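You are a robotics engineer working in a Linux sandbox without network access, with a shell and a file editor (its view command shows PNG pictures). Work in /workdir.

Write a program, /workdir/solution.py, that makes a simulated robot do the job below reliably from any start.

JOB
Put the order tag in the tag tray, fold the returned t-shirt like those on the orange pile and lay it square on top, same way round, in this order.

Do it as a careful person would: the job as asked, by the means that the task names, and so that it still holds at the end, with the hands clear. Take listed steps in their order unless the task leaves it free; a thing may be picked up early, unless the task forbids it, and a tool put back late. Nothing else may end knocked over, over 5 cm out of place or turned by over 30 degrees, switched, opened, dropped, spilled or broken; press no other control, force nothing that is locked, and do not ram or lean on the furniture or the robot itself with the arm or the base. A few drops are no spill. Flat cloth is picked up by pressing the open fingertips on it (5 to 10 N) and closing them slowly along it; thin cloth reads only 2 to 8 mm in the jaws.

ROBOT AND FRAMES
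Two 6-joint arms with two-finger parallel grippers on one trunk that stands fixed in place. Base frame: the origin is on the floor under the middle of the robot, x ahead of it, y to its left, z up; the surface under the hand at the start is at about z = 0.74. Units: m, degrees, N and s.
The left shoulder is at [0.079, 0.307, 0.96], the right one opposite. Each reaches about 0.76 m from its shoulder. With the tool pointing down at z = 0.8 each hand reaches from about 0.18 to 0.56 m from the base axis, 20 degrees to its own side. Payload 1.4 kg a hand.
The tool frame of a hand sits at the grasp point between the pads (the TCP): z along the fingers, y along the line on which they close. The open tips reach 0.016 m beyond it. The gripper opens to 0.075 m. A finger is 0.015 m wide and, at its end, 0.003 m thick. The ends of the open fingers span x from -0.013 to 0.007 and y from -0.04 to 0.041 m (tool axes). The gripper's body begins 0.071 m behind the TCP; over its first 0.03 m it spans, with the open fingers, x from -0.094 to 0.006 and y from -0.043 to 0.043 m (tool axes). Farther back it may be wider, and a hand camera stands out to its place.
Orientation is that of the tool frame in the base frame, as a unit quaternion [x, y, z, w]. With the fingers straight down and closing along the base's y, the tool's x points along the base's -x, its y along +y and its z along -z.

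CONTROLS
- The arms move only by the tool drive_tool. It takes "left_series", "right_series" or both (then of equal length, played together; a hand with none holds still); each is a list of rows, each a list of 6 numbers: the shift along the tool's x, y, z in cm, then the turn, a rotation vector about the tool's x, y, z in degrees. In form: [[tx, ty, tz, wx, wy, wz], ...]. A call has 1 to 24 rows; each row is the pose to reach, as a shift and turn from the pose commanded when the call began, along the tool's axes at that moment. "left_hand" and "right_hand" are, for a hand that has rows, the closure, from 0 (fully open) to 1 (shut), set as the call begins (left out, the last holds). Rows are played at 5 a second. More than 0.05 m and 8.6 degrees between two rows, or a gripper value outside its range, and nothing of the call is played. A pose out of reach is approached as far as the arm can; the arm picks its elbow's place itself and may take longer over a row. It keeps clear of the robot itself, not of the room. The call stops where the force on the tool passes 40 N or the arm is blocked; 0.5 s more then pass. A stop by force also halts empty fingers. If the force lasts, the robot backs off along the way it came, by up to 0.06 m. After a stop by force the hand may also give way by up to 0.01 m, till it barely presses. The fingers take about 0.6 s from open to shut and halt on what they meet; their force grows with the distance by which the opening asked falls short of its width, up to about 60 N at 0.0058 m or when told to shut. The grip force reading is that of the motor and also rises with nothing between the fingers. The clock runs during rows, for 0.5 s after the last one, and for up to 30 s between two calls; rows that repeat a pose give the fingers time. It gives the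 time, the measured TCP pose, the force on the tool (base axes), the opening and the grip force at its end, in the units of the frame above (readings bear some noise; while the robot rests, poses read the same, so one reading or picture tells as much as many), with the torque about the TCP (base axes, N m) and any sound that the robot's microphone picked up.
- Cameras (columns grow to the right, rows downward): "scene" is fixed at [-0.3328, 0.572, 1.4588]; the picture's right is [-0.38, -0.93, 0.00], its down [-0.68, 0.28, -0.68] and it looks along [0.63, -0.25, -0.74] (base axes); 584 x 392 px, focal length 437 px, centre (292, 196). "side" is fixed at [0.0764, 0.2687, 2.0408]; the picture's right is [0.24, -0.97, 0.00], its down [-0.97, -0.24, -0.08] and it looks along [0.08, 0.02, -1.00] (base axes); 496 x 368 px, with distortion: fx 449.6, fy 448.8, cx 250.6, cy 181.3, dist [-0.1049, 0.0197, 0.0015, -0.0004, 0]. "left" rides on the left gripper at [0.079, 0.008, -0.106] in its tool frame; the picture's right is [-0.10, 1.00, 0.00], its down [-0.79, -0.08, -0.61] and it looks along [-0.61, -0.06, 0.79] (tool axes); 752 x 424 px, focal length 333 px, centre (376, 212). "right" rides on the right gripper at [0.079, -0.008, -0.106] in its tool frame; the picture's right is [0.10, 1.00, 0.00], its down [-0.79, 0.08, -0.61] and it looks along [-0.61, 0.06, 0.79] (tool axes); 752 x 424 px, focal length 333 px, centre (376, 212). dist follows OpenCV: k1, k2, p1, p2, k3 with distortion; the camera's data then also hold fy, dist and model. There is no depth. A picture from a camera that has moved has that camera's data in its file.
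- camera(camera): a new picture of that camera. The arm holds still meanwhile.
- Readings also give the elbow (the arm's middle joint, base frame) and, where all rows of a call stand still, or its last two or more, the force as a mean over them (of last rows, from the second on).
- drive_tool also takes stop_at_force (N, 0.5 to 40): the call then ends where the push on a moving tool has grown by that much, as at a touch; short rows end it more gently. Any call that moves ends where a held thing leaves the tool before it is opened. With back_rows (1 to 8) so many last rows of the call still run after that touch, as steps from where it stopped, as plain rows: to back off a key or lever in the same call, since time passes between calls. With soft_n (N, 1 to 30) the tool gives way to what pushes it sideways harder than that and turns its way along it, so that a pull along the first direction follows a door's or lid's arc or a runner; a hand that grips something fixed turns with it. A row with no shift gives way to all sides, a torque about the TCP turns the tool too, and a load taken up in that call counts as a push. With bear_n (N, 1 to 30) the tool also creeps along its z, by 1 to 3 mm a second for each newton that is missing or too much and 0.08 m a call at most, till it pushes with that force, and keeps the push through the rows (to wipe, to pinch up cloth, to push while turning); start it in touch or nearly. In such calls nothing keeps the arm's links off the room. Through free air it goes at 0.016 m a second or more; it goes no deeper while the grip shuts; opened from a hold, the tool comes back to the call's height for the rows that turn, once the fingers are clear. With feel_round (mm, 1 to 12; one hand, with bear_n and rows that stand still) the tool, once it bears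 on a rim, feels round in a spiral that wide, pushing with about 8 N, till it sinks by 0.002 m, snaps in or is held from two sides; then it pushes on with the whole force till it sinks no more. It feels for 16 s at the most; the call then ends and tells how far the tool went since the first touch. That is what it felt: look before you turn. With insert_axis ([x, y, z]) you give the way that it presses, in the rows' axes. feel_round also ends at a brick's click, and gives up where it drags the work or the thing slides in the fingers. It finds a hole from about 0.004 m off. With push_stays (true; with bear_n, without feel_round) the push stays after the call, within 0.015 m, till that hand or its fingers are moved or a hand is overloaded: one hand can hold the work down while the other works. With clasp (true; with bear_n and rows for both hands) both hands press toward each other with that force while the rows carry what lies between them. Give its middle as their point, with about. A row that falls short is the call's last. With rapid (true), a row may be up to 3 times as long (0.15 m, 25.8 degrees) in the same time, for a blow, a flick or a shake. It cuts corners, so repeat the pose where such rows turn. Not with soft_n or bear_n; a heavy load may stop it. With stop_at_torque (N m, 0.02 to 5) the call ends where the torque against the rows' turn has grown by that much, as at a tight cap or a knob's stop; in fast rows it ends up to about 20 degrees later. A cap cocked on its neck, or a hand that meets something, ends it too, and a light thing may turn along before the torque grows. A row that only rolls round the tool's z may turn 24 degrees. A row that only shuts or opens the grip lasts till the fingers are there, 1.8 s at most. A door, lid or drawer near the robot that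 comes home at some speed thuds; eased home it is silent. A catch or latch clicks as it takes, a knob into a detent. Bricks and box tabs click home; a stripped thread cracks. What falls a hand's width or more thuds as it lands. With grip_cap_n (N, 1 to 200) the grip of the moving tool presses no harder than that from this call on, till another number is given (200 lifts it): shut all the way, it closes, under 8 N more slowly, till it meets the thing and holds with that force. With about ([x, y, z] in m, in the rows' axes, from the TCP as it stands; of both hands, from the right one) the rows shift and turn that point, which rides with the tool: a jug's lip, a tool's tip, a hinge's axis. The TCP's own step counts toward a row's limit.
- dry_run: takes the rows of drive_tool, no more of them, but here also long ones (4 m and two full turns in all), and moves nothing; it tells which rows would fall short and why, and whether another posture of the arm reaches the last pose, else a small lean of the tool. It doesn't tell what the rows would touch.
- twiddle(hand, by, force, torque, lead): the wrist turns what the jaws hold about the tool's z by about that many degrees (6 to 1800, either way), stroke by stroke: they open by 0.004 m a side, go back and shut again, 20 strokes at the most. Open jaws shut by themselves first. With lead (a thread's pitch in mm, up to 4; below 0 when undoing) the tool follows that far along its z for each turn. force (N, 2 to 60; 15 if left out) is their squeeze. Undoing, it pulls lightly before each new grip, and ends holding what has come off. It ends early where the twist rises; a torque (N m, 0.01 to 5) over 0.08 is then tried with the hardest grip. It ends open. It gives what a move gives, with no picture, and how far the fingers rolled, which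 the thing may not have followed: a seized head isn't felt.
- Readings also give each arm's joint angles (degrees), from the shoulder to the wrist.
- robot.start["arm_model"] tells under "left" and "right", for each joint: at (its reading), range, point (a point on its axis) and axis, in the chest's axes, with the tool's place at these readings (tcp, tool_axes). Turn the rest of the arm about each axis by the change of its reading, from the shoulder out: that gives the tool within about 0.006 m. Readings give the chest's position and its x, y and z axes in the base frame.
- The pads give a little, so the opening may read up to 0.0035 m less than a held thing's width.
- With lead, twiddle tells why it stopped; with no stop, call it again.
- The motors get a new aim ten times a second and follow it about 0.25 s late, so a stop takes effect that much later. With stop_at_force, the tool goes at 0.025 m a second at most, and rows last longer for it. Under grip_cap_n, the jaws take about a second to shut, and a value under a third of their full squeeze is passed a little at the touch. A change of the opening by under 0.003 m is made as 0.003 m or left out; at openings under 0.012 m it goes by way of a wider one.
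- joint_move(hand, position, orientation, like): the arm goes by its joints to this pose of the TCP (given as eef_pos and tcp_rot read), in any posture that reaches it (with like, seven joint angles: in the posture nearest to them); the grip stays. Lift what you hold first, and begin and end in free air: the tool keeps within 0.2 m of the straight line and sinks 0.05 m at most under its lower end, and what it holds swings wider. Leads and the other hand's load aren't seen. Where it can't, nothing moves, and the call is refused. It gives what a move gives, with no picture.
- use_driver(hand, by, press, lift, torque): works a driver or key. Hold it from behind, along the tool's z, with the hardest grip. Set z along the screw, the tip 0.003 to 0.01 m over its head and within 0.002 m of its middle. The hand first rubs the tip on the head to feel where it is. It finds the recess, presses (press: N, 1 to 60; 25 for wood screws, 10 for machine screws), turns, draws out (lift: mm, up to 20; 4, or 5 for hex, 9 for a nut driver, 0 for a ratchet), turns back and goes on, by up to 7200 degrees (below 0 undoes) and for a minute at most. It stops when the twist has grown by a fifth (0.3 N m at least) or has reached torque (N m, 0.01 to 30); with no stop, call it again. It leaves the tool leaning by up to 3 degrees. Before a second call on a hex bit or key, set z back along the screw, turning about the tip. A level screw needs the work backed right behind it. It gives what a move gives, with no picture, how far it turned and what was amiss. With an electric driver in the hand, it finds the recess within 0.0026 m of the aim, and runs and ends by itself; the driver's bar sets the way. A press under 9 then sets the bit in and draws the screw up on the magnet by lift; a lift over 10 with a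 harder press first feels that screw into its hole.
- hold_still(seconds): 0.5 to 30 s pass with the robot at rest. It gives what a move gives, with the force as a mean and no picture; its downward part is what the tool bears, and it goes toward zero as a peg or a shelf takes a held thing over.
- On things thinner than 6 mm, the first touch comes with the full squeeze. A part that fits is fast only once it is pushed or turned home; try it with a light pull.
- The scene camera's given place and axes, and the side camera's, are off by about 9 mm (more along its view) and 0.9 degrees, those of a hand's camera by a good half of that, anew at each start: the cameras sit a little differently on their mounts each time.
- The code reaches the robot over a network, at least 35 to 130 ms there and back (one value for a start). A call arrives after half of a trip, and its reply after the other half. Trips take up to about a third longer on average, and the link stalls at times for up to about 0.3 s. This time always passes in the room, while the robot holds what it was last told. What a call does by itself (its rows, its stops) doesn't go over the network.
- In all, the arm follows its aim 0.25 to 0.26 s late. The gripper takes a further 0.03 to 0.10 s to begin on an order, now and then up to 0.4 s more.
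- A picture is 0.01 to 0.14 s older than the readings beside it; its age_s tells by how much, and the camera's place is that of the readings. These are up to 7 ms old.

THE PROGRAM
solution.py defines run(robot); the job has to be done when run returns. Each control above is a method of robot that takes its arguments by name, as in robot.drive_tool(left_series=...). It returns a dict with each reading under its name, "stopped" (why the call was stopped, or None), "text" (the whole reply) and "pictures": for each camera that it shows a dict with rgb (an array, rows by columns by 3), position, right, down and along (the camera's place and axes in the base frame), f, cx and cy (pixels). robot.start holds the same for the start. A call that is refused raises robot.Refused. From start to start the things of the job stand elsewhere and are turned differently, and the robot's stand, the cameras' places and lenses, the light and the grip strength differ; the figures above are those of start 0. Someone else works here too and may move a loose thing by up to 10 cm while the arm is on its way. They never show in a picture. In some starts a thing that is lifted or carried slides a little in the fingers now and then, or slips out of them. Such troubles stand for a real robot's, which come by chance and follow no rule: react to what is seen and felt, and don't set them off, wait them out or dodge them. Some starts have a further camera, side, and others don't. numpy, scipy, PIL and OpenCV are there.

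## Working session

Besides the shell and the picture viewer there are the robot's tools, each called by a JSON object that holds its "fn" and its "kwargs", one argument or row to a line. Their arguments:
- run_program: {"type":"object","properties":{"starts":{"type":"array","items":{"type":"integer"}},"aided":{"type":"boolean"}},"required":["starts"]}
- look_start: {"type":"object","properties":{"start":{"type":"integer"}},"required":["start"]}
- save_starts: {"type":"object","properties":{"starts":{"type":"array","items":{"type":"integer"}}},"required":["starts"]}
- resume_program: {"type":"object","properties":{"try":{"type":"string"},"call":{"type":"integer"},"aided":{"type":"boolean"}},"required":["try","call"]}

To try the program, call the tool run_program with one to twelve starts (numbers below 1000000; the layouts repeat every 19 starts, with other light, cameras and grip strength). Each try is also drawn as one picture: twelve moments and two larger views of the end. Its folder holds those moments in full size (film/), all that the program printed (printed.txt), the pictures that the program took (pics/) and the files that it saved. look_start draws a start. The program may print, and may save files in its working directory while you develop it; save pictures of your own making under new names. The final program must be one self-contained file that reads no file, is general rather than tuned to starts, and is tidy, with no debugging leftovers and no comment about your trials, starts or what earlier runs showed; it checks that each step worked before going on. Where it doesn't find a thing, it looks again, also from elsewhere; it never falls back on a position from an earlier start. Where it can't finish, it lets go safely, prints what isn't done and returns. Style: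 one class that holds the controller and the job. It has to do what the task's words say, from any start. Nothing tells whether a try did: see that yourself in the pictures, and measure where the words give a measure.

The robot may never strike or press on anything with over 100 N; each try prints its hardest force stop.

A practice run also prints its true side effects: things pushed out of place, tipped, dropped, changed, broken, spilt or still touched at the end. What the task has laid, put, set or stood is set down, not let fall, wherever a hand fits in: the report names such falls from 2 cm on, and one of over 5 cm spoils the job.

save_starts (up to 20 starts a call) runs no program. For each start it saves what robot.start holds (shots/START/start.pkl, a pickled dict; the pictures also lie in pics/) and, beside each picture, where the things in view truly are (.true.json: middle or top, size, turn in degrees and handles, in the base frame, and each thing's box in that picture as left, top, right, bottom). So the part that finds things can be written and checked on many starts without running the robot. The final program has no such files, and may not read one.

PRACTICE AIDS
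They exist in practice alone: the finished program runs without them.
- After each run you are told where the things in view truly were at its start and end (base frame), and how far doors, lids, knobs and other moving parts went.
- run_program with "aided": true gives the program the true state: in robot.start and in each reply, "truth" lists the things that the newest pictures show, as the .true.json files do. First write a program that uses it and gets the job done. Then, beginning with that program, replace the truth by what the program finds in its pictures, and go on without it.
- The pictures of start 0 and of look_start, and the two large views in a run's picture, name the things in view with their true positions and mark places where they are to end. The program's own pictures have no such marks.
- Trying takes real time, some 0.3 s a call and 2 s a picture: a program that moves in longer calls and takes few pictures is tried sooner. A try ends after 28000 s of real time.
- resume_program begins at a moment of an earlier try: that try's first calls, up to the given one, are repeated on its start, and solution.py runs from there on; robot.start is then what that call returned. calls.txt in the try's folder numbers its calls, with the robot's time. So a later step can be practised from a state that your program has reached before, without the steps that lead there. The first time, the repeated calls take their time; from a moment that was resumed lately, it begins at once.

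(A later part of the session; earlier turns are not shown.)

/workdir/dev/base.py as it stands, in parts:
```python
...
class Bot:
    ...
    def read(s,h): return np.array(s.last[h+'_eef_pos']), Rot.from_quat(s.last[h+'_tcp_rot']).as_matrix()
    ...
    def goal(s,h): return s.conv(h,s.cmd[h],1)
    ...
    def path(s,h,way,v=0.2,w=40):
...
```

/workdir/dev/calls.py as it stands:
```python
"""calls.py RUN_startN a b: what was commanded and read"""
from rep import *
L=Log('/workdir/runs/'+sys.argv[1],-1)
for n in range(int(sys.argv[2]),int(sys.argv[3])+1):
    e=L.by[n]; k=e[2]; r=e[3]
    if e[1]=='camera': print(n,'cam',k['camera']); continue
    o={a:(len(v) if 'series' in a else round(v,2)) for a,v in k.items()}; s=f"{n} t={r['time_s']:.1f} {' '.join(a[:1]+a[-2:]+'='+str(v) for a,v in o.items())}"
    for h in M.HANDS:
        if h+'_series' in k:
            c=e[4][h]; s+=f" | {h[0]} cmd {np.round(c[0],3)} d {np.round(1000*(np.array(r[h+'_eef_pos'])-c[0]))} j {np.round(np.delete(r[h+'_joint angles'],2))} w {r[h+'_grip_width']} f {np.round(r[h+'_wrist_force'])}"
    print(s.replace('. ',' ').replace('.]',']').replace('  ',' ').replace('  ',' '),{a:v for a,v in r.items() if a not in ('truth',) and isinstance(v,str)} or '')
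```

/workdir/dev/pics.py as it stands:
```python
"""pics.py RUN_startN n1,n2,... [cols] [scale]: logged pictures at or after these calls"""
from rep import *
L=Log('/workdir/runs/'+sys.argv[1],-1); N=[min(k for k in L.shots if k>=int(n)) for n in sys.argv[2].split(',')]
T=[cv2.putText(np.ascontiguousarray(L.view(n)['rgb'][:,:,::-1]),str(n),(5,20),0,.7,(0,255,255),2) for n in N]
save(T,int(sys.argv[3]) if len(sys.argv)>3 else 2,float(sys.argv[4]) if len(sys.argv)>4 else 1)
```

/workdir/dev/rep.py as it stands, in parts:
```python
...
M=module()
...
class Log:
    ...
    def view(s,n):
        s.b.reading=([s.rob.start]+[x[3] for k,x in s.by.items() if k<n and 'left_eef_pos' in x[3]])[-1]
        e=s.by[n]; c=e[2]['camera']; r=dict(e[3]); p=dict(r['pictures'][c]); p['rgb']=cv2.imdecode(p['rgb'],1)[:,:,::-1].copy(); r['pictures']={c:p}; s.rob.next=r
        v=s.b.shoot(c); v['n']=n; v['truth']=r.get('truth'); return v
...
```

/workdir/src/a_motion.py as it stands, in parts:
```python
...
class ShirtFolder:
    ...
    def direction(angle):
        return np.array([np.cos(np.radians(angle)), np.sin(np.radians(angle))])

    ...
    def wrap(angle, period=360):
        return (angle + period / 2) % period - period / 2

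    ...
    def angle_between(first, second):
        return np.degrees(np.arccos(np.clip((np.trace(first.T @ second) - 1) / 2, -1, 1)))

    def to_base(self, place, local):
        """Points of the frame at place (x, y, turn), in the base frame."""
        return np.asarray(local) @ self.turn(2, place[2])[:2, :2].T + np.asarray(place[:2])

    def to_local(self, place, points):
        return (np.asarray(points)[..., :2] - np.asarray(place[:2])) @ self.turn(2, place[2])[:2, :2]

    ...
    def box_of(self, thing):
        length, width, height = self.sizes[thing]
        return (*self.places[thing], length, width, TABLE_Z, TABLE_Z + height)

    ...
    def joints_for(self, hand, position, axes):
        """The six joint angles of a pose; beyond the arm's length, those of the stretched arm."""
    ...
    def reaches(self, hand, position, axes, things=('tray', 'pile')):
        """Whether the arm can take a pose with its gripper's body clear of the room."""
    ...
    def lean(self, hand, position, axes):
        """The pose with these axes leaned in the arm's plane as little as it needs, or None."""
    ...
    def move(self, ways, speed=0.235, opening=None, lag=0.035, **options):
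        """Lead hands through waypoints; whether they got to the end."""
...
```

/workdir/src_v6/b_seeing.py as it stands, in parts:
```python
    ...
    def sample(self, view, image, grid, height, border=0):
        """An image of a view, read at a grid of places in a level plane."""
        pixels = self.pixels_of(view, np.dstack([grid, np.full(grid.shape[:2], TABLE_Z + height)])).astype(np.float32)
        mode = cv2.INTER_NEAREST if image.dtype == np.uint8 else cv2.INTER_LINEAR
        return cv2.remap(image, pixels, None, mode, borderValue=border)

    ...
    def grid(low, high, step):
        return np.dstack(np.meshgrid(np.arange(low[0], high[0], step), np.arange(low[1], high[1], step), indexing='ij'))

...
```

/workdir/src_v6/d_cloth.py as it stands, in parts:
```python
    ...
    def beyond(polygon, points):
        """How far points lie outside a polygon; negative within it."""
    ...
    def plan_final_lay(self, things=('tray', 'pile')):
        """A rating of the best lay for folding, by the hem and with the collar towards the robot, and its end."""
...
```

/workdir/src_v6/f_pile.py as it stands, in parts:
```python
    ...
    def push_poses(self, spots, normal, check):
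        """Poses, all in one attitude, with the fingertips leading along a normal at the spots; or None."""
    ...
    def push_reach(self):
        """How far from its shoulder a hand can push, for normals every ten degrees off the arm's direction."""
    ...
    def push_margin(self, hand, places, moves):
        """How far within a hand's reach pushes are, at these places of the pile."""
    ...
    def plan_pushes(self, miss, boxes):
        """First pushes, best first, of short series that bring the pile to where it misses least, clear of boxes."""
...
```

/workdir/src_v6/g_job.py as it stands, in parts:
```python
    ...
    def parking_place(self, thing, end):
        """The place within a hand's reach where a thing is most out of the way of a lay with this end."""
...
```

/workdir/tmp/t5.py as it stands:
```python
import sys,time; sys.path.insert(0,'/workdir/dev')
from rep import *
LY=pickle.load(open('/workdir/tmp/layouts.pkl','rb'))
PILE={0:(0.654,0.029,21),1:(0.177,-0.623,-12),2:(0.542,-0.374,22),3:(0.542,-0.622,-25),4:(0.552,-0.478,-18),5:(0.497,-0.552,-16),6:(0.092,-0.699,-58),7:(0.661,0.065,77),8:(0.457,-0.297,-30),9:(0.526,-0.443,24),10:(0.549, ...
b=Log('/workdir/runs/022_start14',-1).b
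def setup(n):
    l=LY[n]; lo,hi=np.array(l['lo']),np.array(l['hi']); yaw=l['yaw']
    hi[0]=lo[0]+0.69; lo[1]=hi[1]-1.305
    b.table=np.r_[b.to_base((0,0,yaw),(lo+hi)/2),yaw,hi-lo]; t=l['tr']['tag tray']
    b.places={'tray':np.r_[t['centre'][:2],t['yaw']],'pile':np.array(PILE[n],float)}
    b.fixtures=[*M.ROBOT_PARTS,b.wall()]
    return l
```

View /workdir/tmp/m.png

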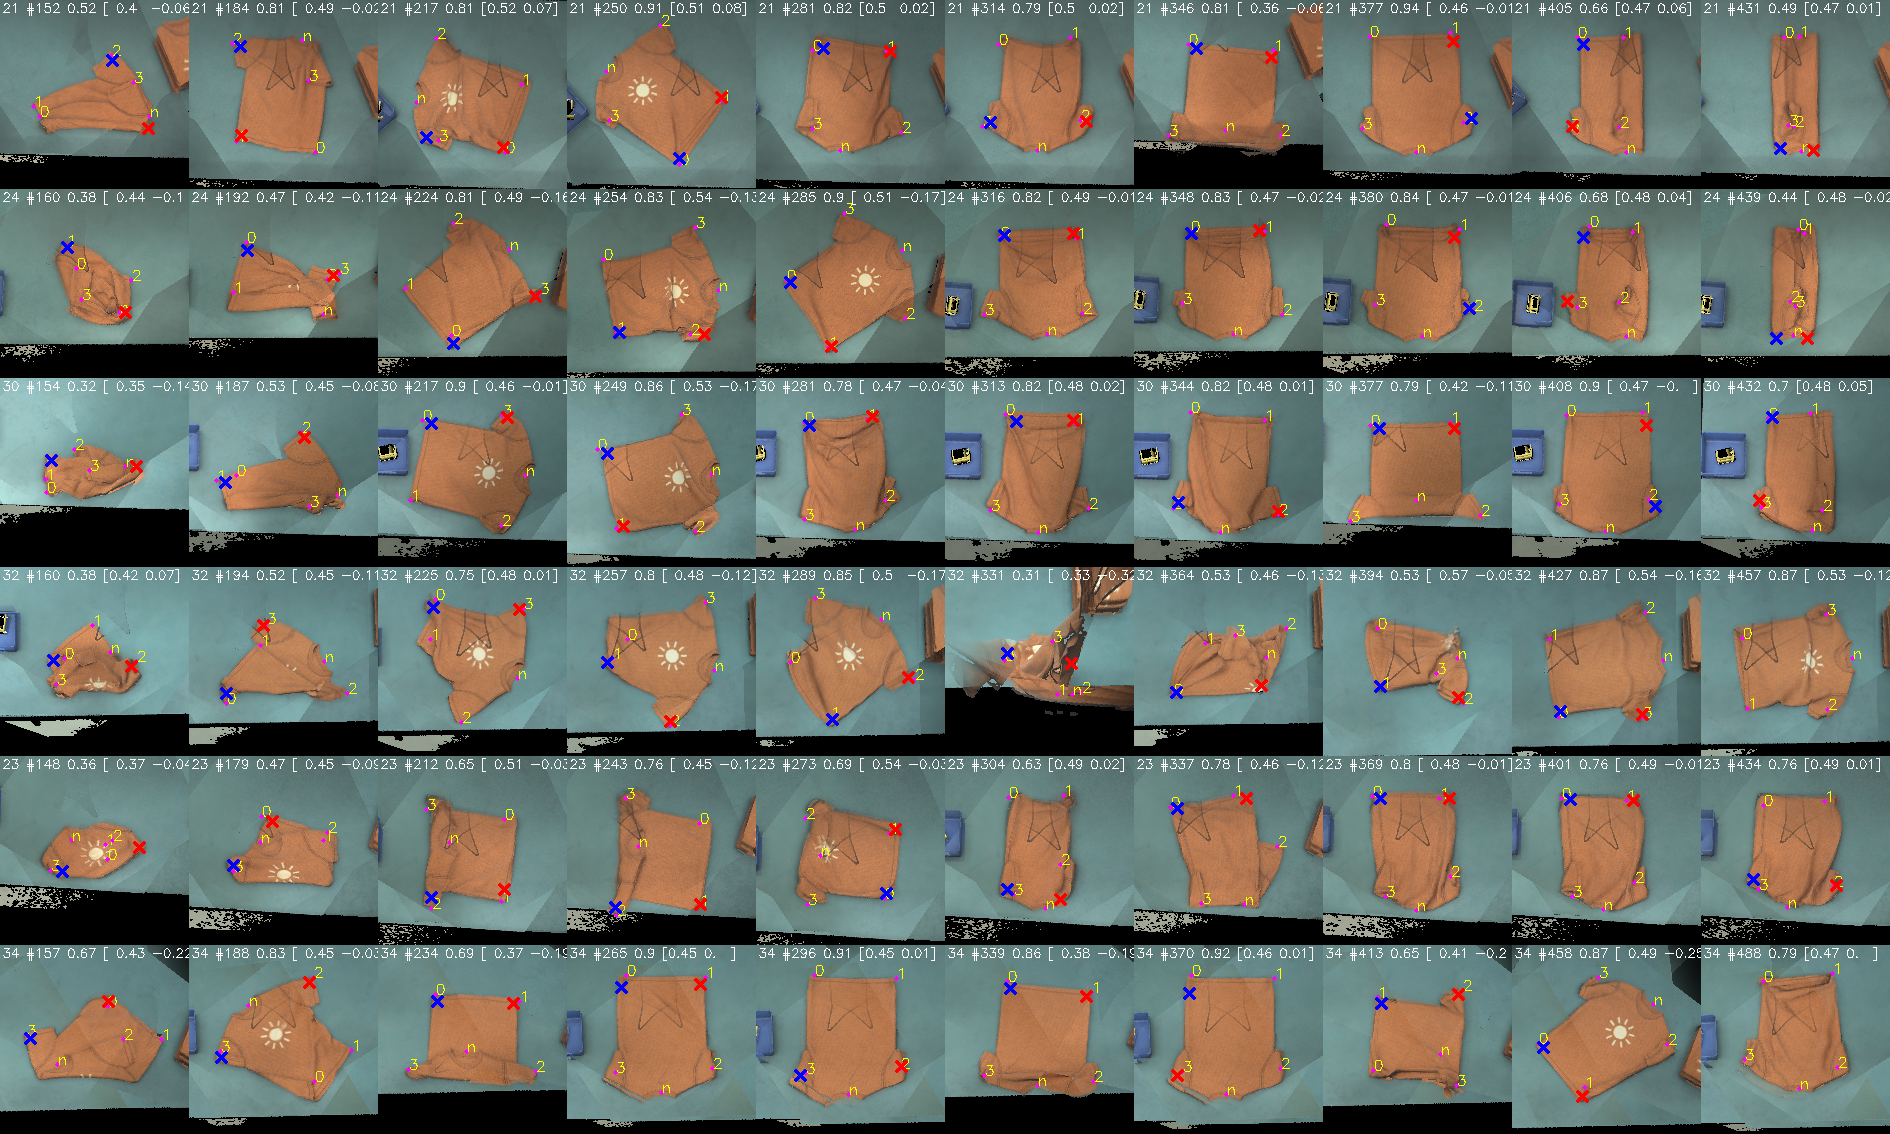

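```bash
cd /workdir/dev; cat > ../tmp/t26.py <<'EOF'
import sys; sys.path.insert(0,'/workdir/dev')
from rep import *
for st in sys.argv[1:]:
  L=Log('/workdir/runs/034_start'+st,-1); b=L.b; b.places=[x for n,t,x in L.states if t=='tray'][0]['places'] if any(t=='tray' for n,t,x in L.states) else b.places
  for n,tag,d in L.data:
    if tag!='shirt' or n>440 or d['truth'].get('lies_open',0)<.45: continue
    V=[L.view(k) for k in d['views']]; c=d['outline'].mean(0); G=b.grid(c-.3,c+.3,M.CELL); near=b.beyond(d['outline'][::8],G[::4,::4])<.06; near=np.kron(near,np.ones((4,4),bool))[:G.shape[0],:G.shape[1]]
    seen=np.array([b.sample(v,v['labels'],G,.005) for v in V]); T=seen==M.TABLE; C=(seen==M.CLOTH)|(seen==M.PRINT)
    stray=(T&(T.sum(0)==1)&(C.sum(0)>=3)&near).sum((1,2))*M.CELL**2*1e4
    if stray.max()>30 or 0: print(st,n,np.round(stray).astype(int),[ (round(180-j[1]-j[2]-j[3]),round(j[0])) for v in V if v['tool'] for j in [b.joints_for(v['camera'],*v['tool'])]],[L.by[k][3]['pictures'][L.by[k][2]['camera']].get('age_s') for k in d['views']][:4])
    else: print('.',np.round(stray).astype(int).max(),end=' ')
EOF
(OMP_NUM_THREADS=1 python ../tmp/t26.py 21 22 23 24 27 28 > ../tmp/o1.txt &  OMP_NUM_THREADS=1 python ../tmp/t26.py 29 30 31 32 34 37 > ../tmp/o2.txt; wait); cat ../tmp/o1.txt ../tmp/o2.txt
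```

```text
. 17 . 14 . 21 . 12 . 22 . 23 . 15 . 14 . 9 . 7 . 7 . 9 . 6 . 6 . 8 . 9 . 5 23 212 [79  0  0  3  0  8] [(12, -47), (6, -23), (11, 52), (8, 29)] [0.049, 0.052, 0.042, 0.055]
. 19 23 273 [57  0  0  1  0 12] [(12, -48), (6, -23), (9, 54), (8, 30)] [0.037, 0.03, 0.036, 0.049]
. 30 . 6 . 21 23 401 [75  0  0  2  0  7] [(12, -48), (6, -24), (9, 54), (7, 29)] [0.047, 0.04, 0.053, 0.042]
. 12 . 27 . 7 . 3 . 6 . 4 . 3 . 6 . 9 . 17 . 7 . 12 . 5 . 4 . 2 . 3 . 4 . 4 . 4 . 5 . 8 . 8 . 6 . 5 . 4 . 7 . 6 . 5 . 5 . 7 . 6 . 6 . 3 . 6 . 8 . 9 . 1 . 5 . 18 . 2 . 5 . 12 . 5 . 3 . 6 . 6 . 3 . 8 . 3 . 3 . 4 . 6 . 4 34 265 [99  4  3  0  0  0] [(9, -51), (10, -27), (11, 49), (8, 24)] [0.05, 0.054, 0.042, 0.022]
34 296 [191   3   3   0   0   0] [(9, -50), (9, -27), (11, 50), (7, 24)] [0.048, 0.028, 0.049, 0.052]
. 10 34 370 [143   3   2   0   0   0] [(9, -51), (9, -27), (11, 49), (7, 25)] [0.042, 0.033, 0.044, 0.034]
. 10 . 5 . 4 . 4 . 4 . 4 . 10 . 8 
```

```bash
cd /workdir/runs; for s in 21 22 24 27 28 31; do echo "== $s"; sed -n '/PACKET/,/INSPECT\|FAILED/p' 034_start$s/trace.txt | grep -E "pile|drag|SLID|STOP|SHORT" | sed -E 's/t=[0-9/]+ //; s/array//g; s/ +/ /g; s/\.0([],])/\1/g' | cut -c1-260; done
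```

```text
== 21
[474] pile guess [ 0.52 -0.39 18.225] seen [ 0.52 -0.388 21.015] [ 0.542 -0.374 22. ] [[3, -10, 1], [9, -2, -2]]
[474] pile to [ 0.351 0.022 -1.251]
[502] drag right [ 0.52 -0.388 0.813] [ 0.34 -0.16 0.813] tilt [0, 0, 0, 0, 0] [1, 2, 2, 9, 15, 17, 17, 21, 23, 22, 22, 22, 22, 23, 23, 23, 21, 20, 20, 24, 20, 20, 19, 23]
[506] pile guess [ 0.343 -0.16 -1.132] seen [ 0.342 -0.158 -0.407] [ 0.357 -0.151 1. ] [[7, -7, 1], [11, -4, -1]]
[524] STOP stopped in row 2 (right hand): the force on the tool passed its limit at 40 N (the readings are from after the stop); the commanded pose is now the measured one
[524] SHORT right cmd [0.365 0.092 0.789] read [0.345 0.052 0.816] 10.398 [-4.4, -6.5, 8.8]
[526] drag right [ 0.342 -0.158 0.813] [0.351 0.022 0.813] tilt [0, 0, 0, 0, 0] [2, 5, 12, 18, 18, 20, 17, 16, 17, 17, 17, 16, 18, 18, 18, 9]
[531] pile guess [0.354 0.023 3.927] seen [ 0.348 0.029 -5.469] [ 0.357 0.033 -5. ] [[4, -15, 1], [10, -12, -1]]
[531] SLID True
[540] pile guess [ 0.348 0.029 -5.469] seen [ 0.347 0.027 -6.375] [ 0.357 0.033 -5. ] [[4, -15, 1], [10, -12, -1]]
== 22
[372] pile guess [ 0.516 -0.628 -25.713] seen [ 0.516 -0.627 -24.857] [ 0.542 -0.622 -25. ] [[0, -5, 2], [5, 2, -1]]
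[372] pile to [ 0.41 -0.003 1.657]
[407] drag right [ 0.481 -0.587 0.813] [ 0.374 -0.141 0.813] tilt [12, 0, 0, 0, 0] [5, 11, 13, 17, 16, 20, 18, 18, 19, 18, 19, 20, 22, 24, 22, 24, 22, 22, 20, 23, 23, 19, 21, 20, 23, 22, 19, 18, 22, 16, 23]
[411] pile guess [ 0.405 -0.184 1.631] seen [ 0.413 -0.159 -1.196] [ 0.432 -0.152 0. ] [[8, -11, 1], [13, -9, -1]]
[426] STOP stopped in row 2 (right hand): the force on the tool passed its limit at 40 N (the readings are from after the stop); the commanded pose is now the measured one
[426] SHORT right cmd [0.426 0.035 0.791] read [ 0.411 -0.001 0.818] 8.606 [-1.5, -1.7, -0.5]
[428] drag right [ 0.413 -0.159 0.813] [ 0.41 -0.003 0.813] tilt [0, 0, 0, 0, 0] [2, 9, 16, 19, 18, 20, 18, 16, 19, 17, 18, 16, 0]
[432] pile guess [ 0.412 -0.029 6.059] seen [ 0.402 -0.027 -5.386] [ 0.418 -0.021 -4. ] [[7, -17, 2], [11, -21, 0]]
[432] SLID True
[442] pile guess [ 0.402 -0.027 -5.386] seen [ 0.403 -0.026 -4.877] [ 0.418 -0.021 -4. ] [[7, -17, 2], [11, -21, 0]]
== 24
[479] pile guess [ 0.481 -0.544 -17.173] seen [ 0.482 -0.543 -15.042] [ 0.497 -0.552 -16. ] [[4, -11, 1], [9, -3, -2]]
[479] pile to [ 0.357 -0.026 0.533]
[508] drag right [ 0.458 -0.524 0.813] [ 0.332 -0.189 0.813] tilt [0, 0, 0, 0, 0] [2, 5, 8, 16, 19, 21, 20, 20, 19, 22, 21, 21, 22, 20, 20, 24, 20, 22, 21, 22, 20, 20, 22, 20, 20]
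[512] pile guess [ 0.354 -0.207 0.517] seen [ 0.354 -0.196 -1.495] [ 0.372 -0.202 -2. ] [[6, -10, 1], [12, -7, -1]]
[532] drag right [ 0.354 -0.196 0.813] [ 0.357 -0.026 0.813] tilt [0, 0, 0, 0, 0] [1, 5, 12, 23, 20, 18, 17, 18, 18, 18, 17, 17, 16, 19, 18, 18]
[536] pile guess [ 0.355 -0.029 0.531] seen [ 0.348 -0.028 -4.779] [ 0.366 -0.034 -5. ] [[6, -14, 1], [12, -11, -1]]
[536] SLID True
[546] pile guess [ 0.348 -0.028 -4.779] seen [ 0.349 -0.028 -4.158] [ 0.366 -0.034 -5. ] [[6, -14, 1], [12, -11, -1]]
== 27
[356] pile guess [ 4.48000e-01 -2.86000e-01 3.29477e+02] seen [ 4.4800e-01 -2.8500e-01 3.3069e+02] [ 0.457 -0.298 -30. ] [[-1, -4, 1], [5, 2, -2]]
[356] pile to [ 0.377 0.143 -20.924]
[386] drag right [ 0.448 -0.285 0.813] [ 0.3 -0.04 0.813] tilt [0, 0, 0, 0, 0] [1, 2, 10, 16, 17, 20, 24, 22, 22, 23, 21, 19, 20, 21, 21, 20, 21, 20, 21, 19, 18, 25, 13, 16, 18, 19]
[398] FAILED RuntimeError('the pile is not to be seen')
== 28
[323] pile guess [ 0.521 -0.445 22.828] seen [ 0.52 -0.443 24.837] [ 0.526 -0.443 24. ] [[2, -11, 1], [8, -4, -1]]
[323] pile to [ 0.368 -0.007 0.576]
[349] drag right [ 0.49 -0.441 0.813] [ 0.354 -0.185 0.813] tilt [0, 0, 0, 0, 0] [1, 2, 9, 12, 17, 18, 23, 23, 23, 21, 22, 22, 20, 21, 20, 20, 20, 22, 21, 22, 20, 20]
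[353] pile guess [ 0.384 -0.192 0.988] seen [ 0.383 -0.198 1.297] [ 0.389 -0.2 1. ] [[7, -7, 2], [11, -3, -1]]
[375] drag right [ 0.383 -0.198 0.813] [ 0.368 -0.007 0.813] tilt [0, 0, 0, 0, 0] [2, 1, 10, 18, 20, 22, 18, 20, 14, 18, 18, 18, 17, 18, 17, 17, 16, 18]
[379] pile guess [ 0.367 -0.007 0.577] seen [ 0.361 -0.006 -2.58 ] [ 0.367 -0.008 -3. ] [[5, -12, 2], [10, -8, 0]]
[379] SLID True
[389] pile guess [ 0.361 -0.006 -2.58 ] seen [ 0.362 -0.006 -1.865] [ 0.367 -0.008 -3. ] [[5, -12, 2], [10, -8, 0]]
[398] STOP stopped in row 2 (right hand): the held thing left the tool; the commanded pose is now the measured one
[398] SHORT right cmd [ 0.518 -0.092 0.785] read [ 0.518 -0.093 0.782] 0.483 [-0.1, 0.5, -0.4]
== 31
[282] pile guess [ 0.552 -0.468 329.893] seen [ 0.551 -0.468 330.897] [ 0.559 -0.476 -29. ] [[-1, -5, 1], [5, 2, -2]]
[282] pile to [ 0.357 0.011 -2.676]
[318] drag right [ 0.508 -0.441 0.813] [ 0.29 -0.155 0.813] tilt [2, 0, 0, 0, 0] [4, 4, 9, 11, 17, 17, 21, 20, 21, 20, 21, 21, 22, 21, 22, 21, 22, 23, 23, 21, 17, 24, 20, 22, 23, 0, 4, 7, 13, 18, 20, 19]
[322] pile guess [ 3.29000e-01 -1.83000e-01 3.57298e+02] seen [ 3.28000e-01 -1.58000e-01 3.55135e+02] [ 0.334 -0.163 -5. ] [[35, -28, 0], [79, -42, -4]]
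[342] STOP stopped in row 3 (right hand): the force on the tool passed its limit at 50 N (the readings are from after the stop); the commanded pose is now the measured one
[342] SHORT right cmd [0.358 0.028 0.782] read [0.364 0.03 0.822] 4.293 [-1.2, -2.2, 7.4]
[343] drag right [ 0.328 -0.158 0.813] [0.357 0.011 0.813] tilt [0, 0, 0, 0, 0] [3, 6, 14, 19, 18, 14, 18, 16, 17, 16, 18, 18, 17, 18, 21, 14, 28]
[348] pile guess [3.59000e-01 1.60000e-02 3.57322e+02] seen [3.61000e-01 2.00000e-02 3.58654e+02] [ 0.365 0.015 -2. ] [[31, -45, -1], [69, -75, -10]]
[348] SLID True
[357] pile guess [3.61000e-01 2.00000e-02 3.58654e+02] seen [3.61000e-01 1.90000e-02 3.57883e+02] [ 0.365 0.015 -2. ] [[31, -45, -1], [69, -75, -10]]
[362] STOP stopped in row 2 (right hand): the force on the tool passed its limit at 40 N (the readings are from after the stop); the commanded pose is now the measured one
[362] SHORT left cmd [0.512 0.088 0.774] read [0.512 0.086 0.796] 0.601 [-1.3, 0.9, -2.3]
[362] SHORT right cmd [ 0.506 -0.085 0.773] read [ 0.503 -0.078 0.798] 0.823 [-1.9, -0.5, 0.3]
[371] SHORT right cmd [ 0.503 -0.084 0.756] read [ 0.519 -0.081 0.787] 4.06 [1.1, -8.5, 35.7]
[377] STOP stopped in row 1 (right hand): the force on the tool passed its limit at 49 N (the readings are from after the stop); the commanded pose is now the measured one
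[377] SHORT right cmd [ 0.507 -0.075 0.756] read [ 0.528 -0.079 0.798] 5.037 [-2.2, -3.2, 13]
[383] FAILED RuntimeError('the t-shirt is not on the pile')
```

```bash
cd /workdir/dev; cat > ../tmp/t27.py <<'EOF'
import sys; sys.path.insert(0,'/workdir/tmp')
from t8 import *
print(np.round(b.push_reach[:19],2))
for n in map(int,sys.argv[1:]):
    setup(n); t=time.time(); b.places['tray']=b.parking_place('tray',b.plan_final_lay(['pile'])[1]); end=b.plan_final_lay()[1]; p=np.r_[b.to_base(end,(0.025,0)),end[2]+180]
    pk=np.r_[b.to_base(p,(0.075,0)),end[2],.21,.18]; goal=np.r_[b.to_base(pk,(-.255,0)),pk[2]]; cnt=[]
    def push(move):
        place=b.places['pile']; contact,normal=b.to_base(place,move[:2]),place[2]+move[2]
        stroke,back=b.to_base((0,0,place[2]),move[3:5]),-0.03*b.direction(normal)
        for hand in sorted(M.HANDS,key=lambda h:-b.push_margin(h,place,move)):
            poses=b.push_poses([contact+back,contact,contact+1.1*stroke],normal,lambda p,q,r:b.reaches(hand,*p) and b.reaches(hand,*q) and b.reaches(hand,*r,['tray']))
            if poses and b.lean(hand,poses[0][0]+0.09*M.UP,poses[0][1]):
                b.places['pile']=np.r_[b.to_base(place,move[5:7]),place[2]+move[7]]; cnt.append(hand[0]+str(round(100*np.linalg.norm(stroke)))); return True
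        cnt.append('x'); return False
    miss=lambda P:np.linalg.norm(P[:,:2]-goal[:2],axis=1)+0.0012*np.abs(b.wrap(P[:,2]-goal[2]))
    for _ in range(24):
        if miss(b.places['pile'][None])[0]<0.02 or not any(map(push,b.plan_pushes(miss,[b.box_of('tray'),pk])[:20])): break
    print(n,goal,''.join(cnt),b.places['pile']-goal,round(time.time()-t),flush=True)
EOF
(OMP_NUM_THREADS=1 python ../tmp/t27.py 2 3 4 5 8 9 10 11 > ../tmp/o1.txt &  OMP_NUM_THREADS=1 python ../tmp/t27.py 12 13 14 15 16 17 18 > ../tmp/o2.txt; wait); cat ../tmp/o1.txt ../tmp/o2.txt
```

```text
[0.7  0.7  0.7  0.7  0.7  0.7  0.7  0.7  0.68 0.65 0.62 0.59 0.55 0.5  0.47 0.46 0.44 0.43 0.43]
2 [0.345 0.    0.   ] r8r4r8r8r2r8r8r8r8 [-0.     0.002 -3.196] 6
3 [0.365 0.    0.   ] r4xxxxxxxxxxxxxxxxxxxx [  0.147  -0.649 -31.824] 3
4 [0.345 0.    0.   ] r2xxxxxxxxxxxxxxxxxxxr8xr2r4xxxxxxxxxxxr5r8r8r8r4r5xr8r4r8r8r4r8r8r8r4 [-0.001  0.    -0.075] 13
5 [0.345 0.    0.   ] r8r8r8r8r8r8r8r5r8 [-0.001 -0.001 -0.198] 5
8 [ 0.336  0.067 -5.   ] r8r8r8r8r8r8r8 [ 0.002  0.002 -2.461] 3
9 [0.355 0.    0.   ] r8xxxxr8r8r4r8r4r8r8r8r8r8 [ 0.003 -0.002 -0.057] 7
10 [0.335 0.02  0.   ] r8xr4xr5xxxxxxxxxxxxxxxxxxxx [  0.183  -0.448 -15.408] 5
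11 [0.345 0.    0.   ] r4xxxxxxxxxxxxxxxxxxr2xxxxxxxxxxxxxxxxxxxx [  0.121  -0.653 -38.166] 4
[0.7  0.7  0.7  0.7  0.7  0.7  0.7  0.7  0.68 0.65 0.62 0.59 0.55 0.5  0.47 0.46 0.44 0.43 0.43]
12 [0.345 0.    0.   ] r8r8r4r8r8r8r8r8r8r8r4 [-0.    -0.    -1.423] 7
13 [0.345 0.    0.   ] r8xxxxxxxxxxxxxxxxr2xxxxxxxxxxxxxxr2xxxr2r2xxxxxxxxxxxxxxxxxxxx [  0.178  -0.632 -34.033] 7
14 [0.345 0.    0.   ] r8r8r8r8r4r8r8 [ 0.001 -0.002  0.814] 3
15 [0.345 0.    0.   ] xxxxxxxxxxxxxxxxxxxx [  0.064  -0.625 -25.   ] 2
16 [0.345 0.    0.   ] r4xxxxr4xxxxxxxxxxxxxxxxxxxr2xxxxxxxxxxxxxxxxxxxx [  0.104  -0.546 -13.456] 4
17 [0.345 0.    0.   ] r4r8r8r8r8r8r8 [-0.001 -0.001  2.82 ] 3
18 [0.345 0.    0.   ] r8r8r8r8r4 [ 0.289 -0.248 74.217] 6
```

```bash
cd /workdir/dev; cat > ../tmp/t28.py <<'EOF'
import sys; sys.path.insert(0,'/workdir/dev')
from rep import *
for st,a,c in((31,286,316),(21,478,501),(22,376,406)):
    L=Log(f'/workdir/runs/034_start{st}',-1); print(st)
    for n in range(a,c):
        e=L.by[n]; r=e[3]; T=sorted([t for t in r.get('truth') or [] if t['name'].startswith('folded')],key=lambda t:-t['centre'][2])
        if e[1]=='drive_tool' and n%2==0: print('  ',n,np.round(r['right_eef_pos'],3),'lead',np.round(1000*(e[4]['right'][0]-r['right_eef_pos'])),'f',np.round(r['right_wrist_force']),'tq',r['right_wrist_torque'],'ang',round(L.b.angle_between(e[4]['right'][1],Rot.from_quat(r['right_tcp_rot']).as_matrix()),1),np.round(Rot.from_quat(r['right_tcp_rot']).as_matrix()[:,2][:2],2))
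EOF
OMP_NUM_THREADS=1 python ../tmp/t28.py; OMP_NUM_THREADS=1 python pics.py 034_start31 280,320,322,346 2 0.8
```

```text
31
   286 [ 0.506 -0.439  0.816] lead [-2.  0. -4.] f [ 3. -2.  4.] tq [-0.07, 0.07, 0.04] ang 0.2 [ 0.02 -0.01]
   288 [ 0.505 -0.439  0.811] lead [ -1.   1. -10.] f [ 1.  0. 11.] tq [-0.22, 0.22, -0.02] ang 0.3 [ 0.02 -0.02]
   290 [ 0.504 -0.439  0.809] lead [ -1.   1. -14.] f [ 1. -0. 17.] tq [-0.28, 0.24, -0.01] ang 0.3 [ 0.02 -0.02]
   292 [ 0.503 -0.435  0.808] lead [-11.  12. -15.] f [ 2. -4. 20.] tq [0.12, -0.06, -0.11] ang 3.6 [ 0.07 -0.05]
   294 [ 0.496 -0.416  0.807] lead [-29.  25. -13.] f [ 2. -9. 20.] tq [0.51, -0.46, -0.22] ang 9.1 [ 0.14 -0.11]
   296 [ 0.481 -0.384  0.806] lead [-40.  23. -12.] f [ 3. -7. 21.] tq [0.21, -0.26, -0.14] ang 11.0 [ 0.17 -0.11]
   298 [ 0.462 -0.354  0.806] lead [-46.  23. -10.] f [ 7. -8. 21.] tq [0.04, -0.2, -0.1] ang 11.9 [ 0.17 -0.1 ]
   300 [ 0.438 -0.32   0.806] lead [-49.  19.  -9.] f [ 8. -8. 21.] tq [0.13, -0.23, -0.24] ang 12.1 [ 0.18 -0.09]
   302 [ 0.414 -0.29   0.805] lead [-52.  18.  -7.] f [ 7. -8. 23.] tq [0.1, -0.21, -0.11] ang 12.5 [ 0.19 -0.08]
   304 [ 0.382 -0.258  0.807] lead [-47.  15.  -6.] f [ 7. -5. 21.] tq [-0.05, -0.11, -0.03] ang 11.9 [ 0.18 -0.07]
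   306 [ 0.35  -0.225  0.807] lead [-42.  10.  -7.] f [ 7. -8. 24.] tq [0.34, -0.24, -0.12] ang 10.0 [ 0.15 -0.06]
   308 [ 0.319 -0.192  0.808] lead [-39.   6.  -6.] f [ 7. -6. 22.] tq [0.18, -0.18, -0.11] ang 9.5 [ 0.15 -0.04]
   310 [ 0.26  -0.159  0.806] lead [-6.  2. -2.] f [-1. -1.  0.] tq [-0.01, -0.09, -0.03] ang 1.7 [ 0.02 -0.01]
   312 [ 0.271 -0.152  0.802] lead [18. 10. -7.] f [-5. -2.  7.] tq [-0.1, -0.04, -0.1] ang 5.1 [-0.09 -0.04]
   314 [ 0.274 -0.15   0.801] lead [ 30.  14. -14.] f [-4. -3. 18.] tq [0.25, -0.15, -0.08] ang 8.1 [-0.14 -0.05]
21
   478 [ 0.527 -0.371  0.817] lead [ 2. -1. -2.] f [-5.  0.  2.] tq [0.02, 0.03, 0.0] ang 0.1 [ 0.03 -0.02]
   480 [ 0.528 -0.37   0.812] lead [ 2. -2. -6.] f [ 1. -1.  9.] tq [0.27, 0.17, -0.05] ang 0.2 [ 0.03 -0.02]
   482 [ 0.528 -0.37   0.809] lead [  2.  -2. -12.] f [ 5. -0. 17.] tq [0.61, 0.29, -0.08] ang 0.3 [ 0.03 -0.01]
   484 [ 0.527 -0.371  0.808] lead [  3.  -1. -14.] f [ 4. -1. 21.] tq [0.64, 0.33, -0.04] ang 0.3 [ 0.03 -0.01]
   486 [ 0.522 -0.362  0.811] lead [-17.  21. -16.] f [ 5. -8. 22.] tq [0.68, 0.3, -0.01] ang 7.0 [ 0.11 -0.1 ]
   488 [ 0.504 -0.338  0.813] lead [-26.  28. -16.] f [ 3. -8. 22.] tq [0.44, 0.2, -0.03] ang 9.9 [ 0.14 -0.14]
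   490 [ 0.476 -0.303  0.812] lead [-24.  24. -13.] f [ 4. -8. 23.] tq [0.57, 0.15, 0.0] ang 8.9 [ 0.14 -0.12]
   492 [ 0.448 -0.268  0.812] lead [-22.  19. -10.] f [ 6. -7. 23.] tq [0.64, 0.09, -0.1] ang 7.6 [ 0.13 -0.1 ]
   494 [ 0.419 -0.233  0.812] lead [-20.  14.  -9.] f [ 5. -7. 20.] tq [0.54, 0.05, -0.11] ang 6.5 [ 0.13 -0.07]
   496 [ 0.392 -0.201  0.81 ] lead [-21.  12.  -8.] f [ 5. -8. 24.] tq [0.71, 0.01, -0.12] ang 6.1 [ 0.13 -0.06]
   498 [ 0.364 -0.168  0.811] lead [-20.   8.  -7.] f [ 5. -7. 20.] tq [0.58, -0.04, -0.14] ang 5.3 [ 0.12 -0.04]
   500 [ 0.335 -0.137  0.809] lead [-21.   5.  -6.] f [ 6. -8. 23.] tq [0.71, -0.09, -0.19] ang 5.2 [ 0.13 -0.02]
22
   376 [ 0.494 -0.583  0.816] lead [ 0. -2. -5.] f [ 3. -1. 11.] tq [-0.16, 0.36, -0.06] ang 0.3 [ 0.19 -0.18]
   378 [ 0.493 -0.583  0.813] lead [  1.  -1. -11.] f [ 1.  2. 17.] tq [-0.32, 0.54, -0.13] ang 0.4 [ 0.19 -0.18]
   380 [ 0.493 -0.583  0.812] lead [  1.  -1. -14.] f [ 2.  2. 20.] tq [-0.32, 0.66, -0.05] ang 0.5 [ 0.19 -0.18]
   382 [ 0.494 -0.573  0.813] lead [-10.  28. -17.] f [-4. -6. 18.] tq [0.35, -0.36, -0.11] ang 6.6 [ 0.21 -0.26]
   384 [ 0.497 -0.542  0.812] lead [-24.  36. -18.] f [-1. -7. 18.] tq [0.29, -0.4, -0.22] ang 10.4 [ 0.25 -0.27]
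   386 [ 0.496 -0.506  0.81 ] lead [-35.  39. -18.] f [ 2. -9. 20.] tq [0.18, -0.28, -0.17] ang 12.7 [ 0.25 -0.25]
   388 [ 0.488 -0.467  0.808] lead [-40.  39. -17.] f [ 3. -8. 24.] tq [-0.04, -0.06, -0.17] ang 13.6 [ 0.23 -0.2 ]
   390 [ 0.474 -0.423  0.809] lead [-38.  34. -14.] f [ 3. -8. 24.] tq [-0.07, -0.06, -0.11] ang 12.6 [ 0.21 -0.16]
   392 [ 0.459 -0.379  0.809] lead [-36.  29. -11.] f [ 5. -8. 22.] tq [-0.04, -0.06, -0.06] ang 11.1 [ 0.19 -0.13]
   394 [ 0.443 -0.335  0.809] lead [-33.  24. -10.] f [  4. -10.  23.] tq [0.0, -0.09, -0.09] ang 10.0 [ 0.18 -0.11]
   396 [ 0.429 -0.293  0.81 ] lead [-31.  20.  -7.] f [ 4. -7. 19.] tq [-0.03, -0.08, -0.1] ang 9.0 [ 0.17 -0.09]
   398 [ 0.411 -0.25   0.81 ] lead [-26.  17.  -7.] f [ 4. -8. 20.] tq [-0.06, -0.05, -0.06] ang 7.7 [ 0.16 -0.06]
   400 [ 0.396 -0.209  0.809] lead [-23.  15.  -5.] f [ 4. -9. 22.] tq [0.23, -0.19, -0.23] ang 6.8 [ 0.14 -0.05]
   402 [ 0.38  -0.165  0.811] lead [-17.  10.  -6.] f [ 3. -7. 18.] tq [0.15, -0.18, -0.11] ang 4.8 [ 0.11 -0.02]
   404 [ 0.368 -0.122  0.812] lead [-10.   8.  -6.] f [ 2. -6. 16.] tq [0.36, -0.19, -0.18] ang 3.2 [ 0.09 -0.  ]
```

View /workdir/tmp/m.png

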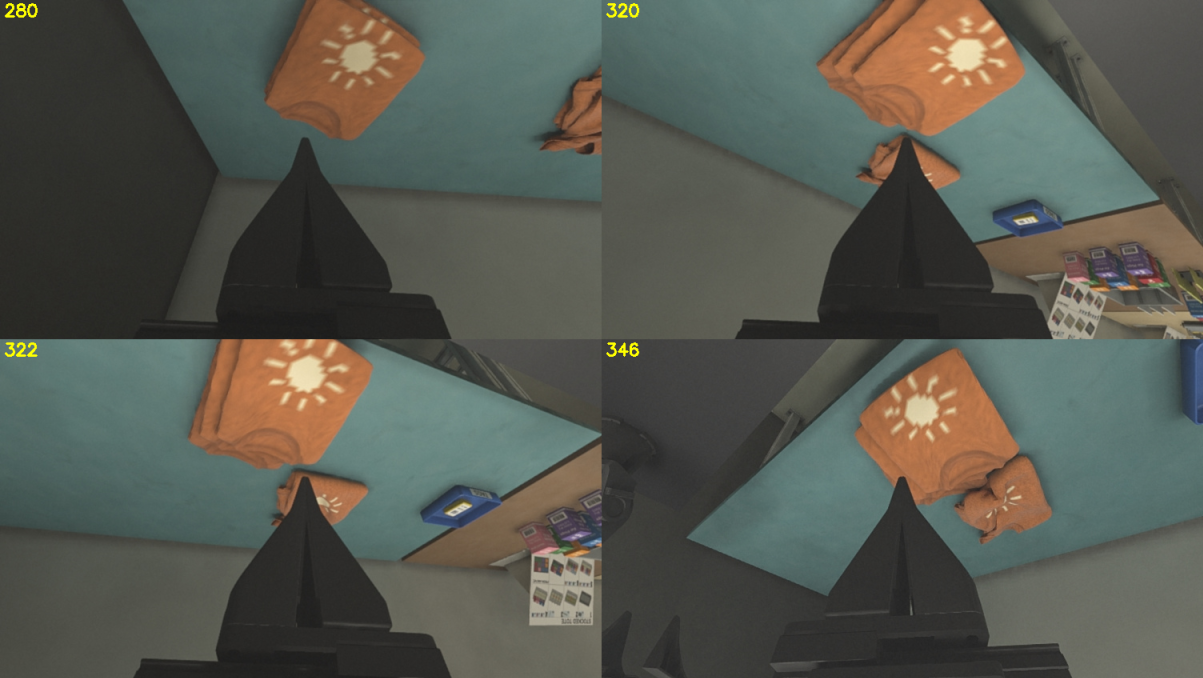

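```bash
cd /workdir/dev; cat > creases.py <<'EOF'
"""creases.py RUN...: edges of the strip in the frame of the flat t-shirt, in mm, at stations from the hem"""
from rep import *
import re
for d in sorted(sum([glob.glob(f'/workdir/runs/{r}_start*') for r in sys.argv[1:]],[])):
    t=open(d+'/trace.txt').read()
    if 'FLAT' not in t: continue
    L=Log(d,-1); b=L.b
    for m in re.finditer(r'\[(\d+)\] \S+ FLAT \[(.*)\]',t):
        p=np.array(m[2].split(),float); S=[(n,x) for n,tag,x in L.data if tag=='shirt' and n>=int(m[1])][:6]; print(d[-11:],p)
        for n,x in S:
            l=b.to_local(p,x['outline']); tr=x['truth']
            if np.ptp(l[:,0])<.33: break
            E=[l[np.abs(l[:,0]-a)<.008,1] for a in (.04,.12,.2,.28,.35)]; f=lambda g:[int(1000*g(e)) if len(e) else 0 for e in E]
            print('   ',n,'R',f(np.max),'L',f(lambda e:-e.min()),'x',np.round(1000*np.array([l[:,0].min(),l[:,0].max()])), 'collar y',round(1000*l[l[:,0]>l[:,0].max()-.025,1].mean()))
EOF
OMP_NUM_THREADS=1 python creases.py 034
```

```text
034_start21 [  0.677  -0.002 180.816]
    377 R [152, 158, 160, 209, 198] L [157, 158, 159, 195, 196] x [ -6. 435.] collar y -1
    405 R [72, 73, 72, 71, 73] L [155, 153, 154, 193, 191] x [-13. 429.] collar y -1
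    431 R [67, 66, 65, 64, 65] L [97, 101, 102, 98, 99] x [-15. 424.] collar y -9
034_start22 [  0.727  -0.002 179.457]
    281 R [135, 149, 154, 185, 183] L [149, 153, 157, 194, 193] x [ -7. 432.] collar y -4
    306 R [75, 91, 94, 98, 101] L [149, 153, 157, 194, 193] x [ -7. 427.] collar y 2
    338 R [75, 91, 97, 95, 98] L [89, 85, 87, 84, 83] x [ -3. 420.] collar y -2
034_start24 [  0.685  -0.022 177.426]
    380 R [132, 148, 154, 193, 153] L [155, 154, 158, 207, 179] x [ -6. 427.] collar y 7
    406 R [77, 91, 99, 103, 101] L [155, 157, 160, 204, 176] x [-12. 419.] collar y 9
    439 R [77, 88, 94, 92, 88] L [75, 76, 75, 72, 71] x [-10. 415.] collar y 4
034_start27 [  0.681   0.029 168.458]
    246 R [136, 151, 157, 192, 171] L [157, 153, 153, 159, 176] x [ -1. 431.] collar y -8
    273 R [72, 88, 92, 90, 87] L [164, 159, 154, 159, 175] x [-12. 425.] collar y -6
    298 R [72, 87, 92, 88, 86] L [101, 107, 122, 155, 163] x [-12. 419.] collar y -5
    320 R [71, 88, 91, 89, 86] L [101, 108, 110, 103, 99] x [-12. 421.] collar y -4
034_start28 [  0.704  -0.004 180.921]
    238 R [152, 159, 157, 176, 190] L [159, 158, 159, 178, 184] x [ -6. 425.] collar y 2
    264 R [85, 89, 90, 91, 90] L [157, 156, 157, 178, 179] x [-11. 425.] collar y 1
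    289 R [82, 84, 82, 81, 80] L [97, 95, 89, 83, 82] x [-12. 425.] collar y 7
034_start29 [  0.679  -0.003 180.382]
    314 R [154, 158, 158, 195, 204] L [155, 158, 159, 177, 200] x [ -7. 442.] collar y 14
    342 R [74, 81, 88, 90, 87] L [150, 153, 154, 174, 197] x [-11. 434.] collar y 9
    368 R [74, 81, 90, 90, 87] L [150, 153, 154, 174, 197] x [-11. 434.] collar y 7
    401 R [39, 106, 143, 145, 119] L [-21, 51, 156, 167, 160] x [ 42. 443.] collar y -120
    435 R [0, 123, 150, 147, 207] L [0, 106, 114, 109, 102] x [117. 453.] collar y 2
    466 R [134, 148, 155, 177, 192] L [140, 133, 136, 177, 175] x [-14. 419.] collar y 9
034_start30 [  0.678  -0.008 178.59 ]
    408 R [153, 157, 159, 176, 190] L [149, 155, 160, 191, 182] x [-10. 434.] collar y 2
    432 R [63, 90, 94, 96, 98] L [149, 154, 155, 188, 177] x [-21. 424.] collar y 3
034_start31 [  0.68   -0.004 181.575]
    201 R [132, 145, 148, 175, 181] L [145, 157, 157, 191, 188] x [ -9. 437.] collar y 17
    228 R [80, 87, 85, 86, 89] L [145, 157, 157, 191, 183] x [-14. 427.] collar y 12
    254 R [80, 85, 78, 80, 81] L [95, 97, 99, 94, 98] x [-17. 422.] collar y 5
034_start37 [  0.708  -0.003 180.285]
    320 R [144, 148, 156, 183, 195] L [155, 156, 154, 209, 142] x [-13. 418.] collar y 14
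    347 R [84, 93, 101, 100, 100] L [155, 156, 154, 209, 142] x [-13. 413.] collar y 17
    379 R [84, 93, 96, 98, 95] L [160, 161, 159, 211, 152] x [-15. 408.] collar y 8
    420 R [81, 88, 86, 85, 77] L [93, 86, 86, 79, 74] x [-37. 401.] collar y 0
```

```bash
cd /workdir/runs; for s in 21 22 24 28 29 30 31; do echo == $s; sed -n '/FLAT/,/STRIP\|FAILED/p' 034_start$s/trace.txt | grep -E "pinch|EMPTY" | cut -c1-130; done; cd ../dev;  OMP_NUM_THREADS=1 python calls.py 034_start21 382 392 | cut -c1-250
```

```text
== 21
[388] t=560/2092 pinch left [ 0.37  -0.195] shift [ 2. -7.] miss [1. 1. 0.] tilt 36 w 0.004
[388] t=560/2092 pinch right [ 0.648 -0.142] shift [-12. -10.] miss [ 9.  4. -7.] tilt 36 w 0.003
[415] t=604/2230 pinch left [0.641 0.142] shift [-5.  3.] miss [ 5. -3. -2.] tilt 36 w 0.002
[415] t=604/2230 pinch right [0.346 0.175] shift [-3.  6.] miss [0. 1. 1.] tilt 36 w 0.004
== 22
[290] t=401/1375 pinch left [ 0.407 -0.17 ] shift [ 5. -3.] miss [0. 3. 8.] tilt 36 w 0.004
[290] t=401/1375 pinch right [ 0.66  -0.132] shift [ 2. -1.] miss [3. 2. 2.] tilt 36 w 0.003
[315] t=435/1472 EMPTY ['left']
[322] t=443/1520 pinch left [0.653 0.145] shift [-0.  8.] miss [-3. -6.  0.] tilt 36 w 0.002
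[322] t=443/1520 pinch right [0.422 0.177] shift [-4. -1.] miss [4. 5. 4.] tilt 36 w 0.002
== 24
[389] t=548/1854 pinch left [ 0.375 -0.189] shift [ 3. -9.] miss [-2.  1.  4.] tilt 36 w 0.002
[389] t=548/1854 pinch right [ 0.633 -0.147] shift [-4. -3.] miss [ 4.  3. -1.] tilt 36 w 0.003
[415] t=585/1974 EMPTY ['left']
[422] t=593/2037 pinch left [0.641 0.13 ] shift [3. 5.] miss [ 0. -9. -1.] tilt 36 w 0.002
[422] t=593/2037 pinch right [0.411 0.175] shift [-2.  0.] miss [ 3. -1.  4.] tilt 36 w 0.003
== 28
[247] t=343/1134 pinch left [ 0.371 -0.182] shift [ 7. -9.] miss [2. 1. 5.] tilt 36 w 0.002
[247] t=343/1134 pinch right [ 0.65 -0.15] shift [-5.  1.] miss [ 4.  2. -2.] tilt 36 w 0.003
[273] t=379/1243 pinch left [0.668 0.143] shift [-3.  4.] miss [ 1. -2. -1.] tilt 36 w 0.002
[273] t=379/1243 pinch right [0.421 0.15 ] shift [-3.  9.] miss [ 1. -1.  2.] tilt 36 w 0.004
== 29
[325] t=435/1494 pinch left [ 0.352 -0.186] shift [-0. -4.] miss [0. 2. 2.] tilt 36 w 0.002
[325] t=435/1494 pinch right [ 0.648 -0.143] shift [-17.  -4.] miss [ 9.  5. -7.] tilt 36 w 0.003
== 30
[416] t=613/2050 pinch left [ 0.335 -0.171] shift [  9. -15.] miss [1. 1. 7.] tilt 36 w 0.002
[416] t=613/2050 pinch right [ 0.627 -0.145] shift [ 1. -2.] miss [1. 2. 3.] tilt 36 w 0.003
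[443] t=648/2143 pinch left [0.663 0.131] shift [-4.  3.] miss [12. -4.  1.] tilt 36 w 0.004
[443] t=648/2143 pinch right [0.37 0.17] shift [-3. 17.] miss [2. 0. 4.] tilt 36 w 0.002
== 31
[211] t=277/935 pinch left [ 0.366 -0.173] shift [  8. -11.] miss [2. 1. 3.] tilt 36 w 0.002
[211] t=277/935 pinch right [ 0.655 -0.126] shift [-7. -6.] miss [ 7.  4. -2.] tilt 36 w 0.002
[238] t=317/1057 pinch left [0.64  0.129] shift [-3.  2.] miss [ 4. -4.  0.] tilt 36 w 0.003
[238] t=317/1057 pinch right [0.352 0.167] shift [-3.  5.] miss [ 1. -0.  1.] tilt 36 w 0.002
382 t=552.5 les=2 res=2 | l cmd [ 0.372 -0.184 0.772] d [-0 -0 1] j [ 59 58 69 18 100 13] w 0.0281 f [ 0 0 -0] | r cmd [ 0.628 -0.135 0.781] d [-2 1 -3] j [ 15 60 66 18 81 -12] w 0.0281 f [ 3 2 -0] 
383 t=553.2 les=1 res=1 | l cmd [ 0.373 -0.183 0.762] d [-0 -1 2] j [ 59 60 70 16 100 13] w 0.0281 f [1 0 2] | r cmd [ 0.63 -0.136 0.775] d [-1 0 1] j [ 14 61 65 18 81 -12] w 0.0281 f [-4 -1 1] 
384 t=554.6 b_n=6 les=3 res=3 | l cmd [ 0.373 -0.183 0.762] d [ 3 -4 -2] j [ 59 61 68 16 100 13] w 0.0281 f [-2 4 4] | r cmd [ 0.63 -0.136 0.775] d [ 3 3 -5] j [ 15 62 63 18 81 -12] w 0.0281 f [-3 -1 1] 
385 t=555.8 b_n=6 res=3 | r cmd [ 0.637 -0.132 0.766] d [ 3 1 -1] j [ 15 64 61 18 81 -12] w 0.0281 f [-3 -0 -0] 
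386 t=556.9 b_n=6 res=3 | r cmd [ 0.641 -0.13 0.76 ] d [2 1 2] j [ 15 66 59 18 81 -12] w 0.0281 f [-5 -1 3] 
387 t=558.1 b_n=6 res=3 | r cmd [ 0.643 -0.128 0.756] d [2 1 6] j [ 15 66 58 18 81 -12] w 0.0281 f [-4 -2 4] 
388 t=559.9 b_n=6 g_n=60 les=1 lnd=1.0 res=1 rnd=1.0 | l cmd [ 0.377 -0.187 0.754] d [ 5 -3 5] j [ 59 62 67 16 101 13] w 0.0035 f [-2 5 8] | r cmd [ 0.644 -0.128 0.754] d [2 3 6] j [ 15 67 56 19 80 -12] w 0.0027 f [-5 -1 7] 
389 t=562.8 les=12 res=12 | l cmd [0.369 0.018 0.774] d [3 1 4] j [ 30 34 135 -39 62 17] w 0.0035 f [-1 -0 0] | r cmd [ 0.626 -0.026 0.785] d [-4 2 -1] j [ 37 70 58 2 131 -14] w 0.0024 f [-4 -2 1] 
390 t=568.4 les=1 lnd=0.73 res=1 rnd=0.73 | l cmd [0.369 0.018 0.774] d [1 1 2] j [ 30 34 135 -39 62 17] w 0.0205 f [ 0 -0 -1] | r cmd [ 0.626 -0.026 0.785] d [-3 2 0] j [ 37 70 58 2 131 -14] w 0.0194 f [-2 -1 1] 
391 t=569.4 les=2 res=2 | l cmd [0.367 0.047 0.774] d [-1 0 1] j [ 25 33 138 -39 58 15] w 0.0205 f [-0 0 -0] | r cmd [0.624 0.002 0.785] d [-2 -0 1] j [ 39 71 57 -1 128 -26] w 0.0194 f [-4 -3 2] 
392 t=570.3 les=2 res=2 | l cmd [0.366 0.048 0.842] d [-1 1 0] j [ 25 18 137 -22 57 15] w 0.0205 f [-0 -1 -2] | r cmd [0.623 0.001 0.855] d [-2 0 -2] j [ 39 63 58 7 128 -26] w 0.0194 f [ 1 0 -1] 
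```

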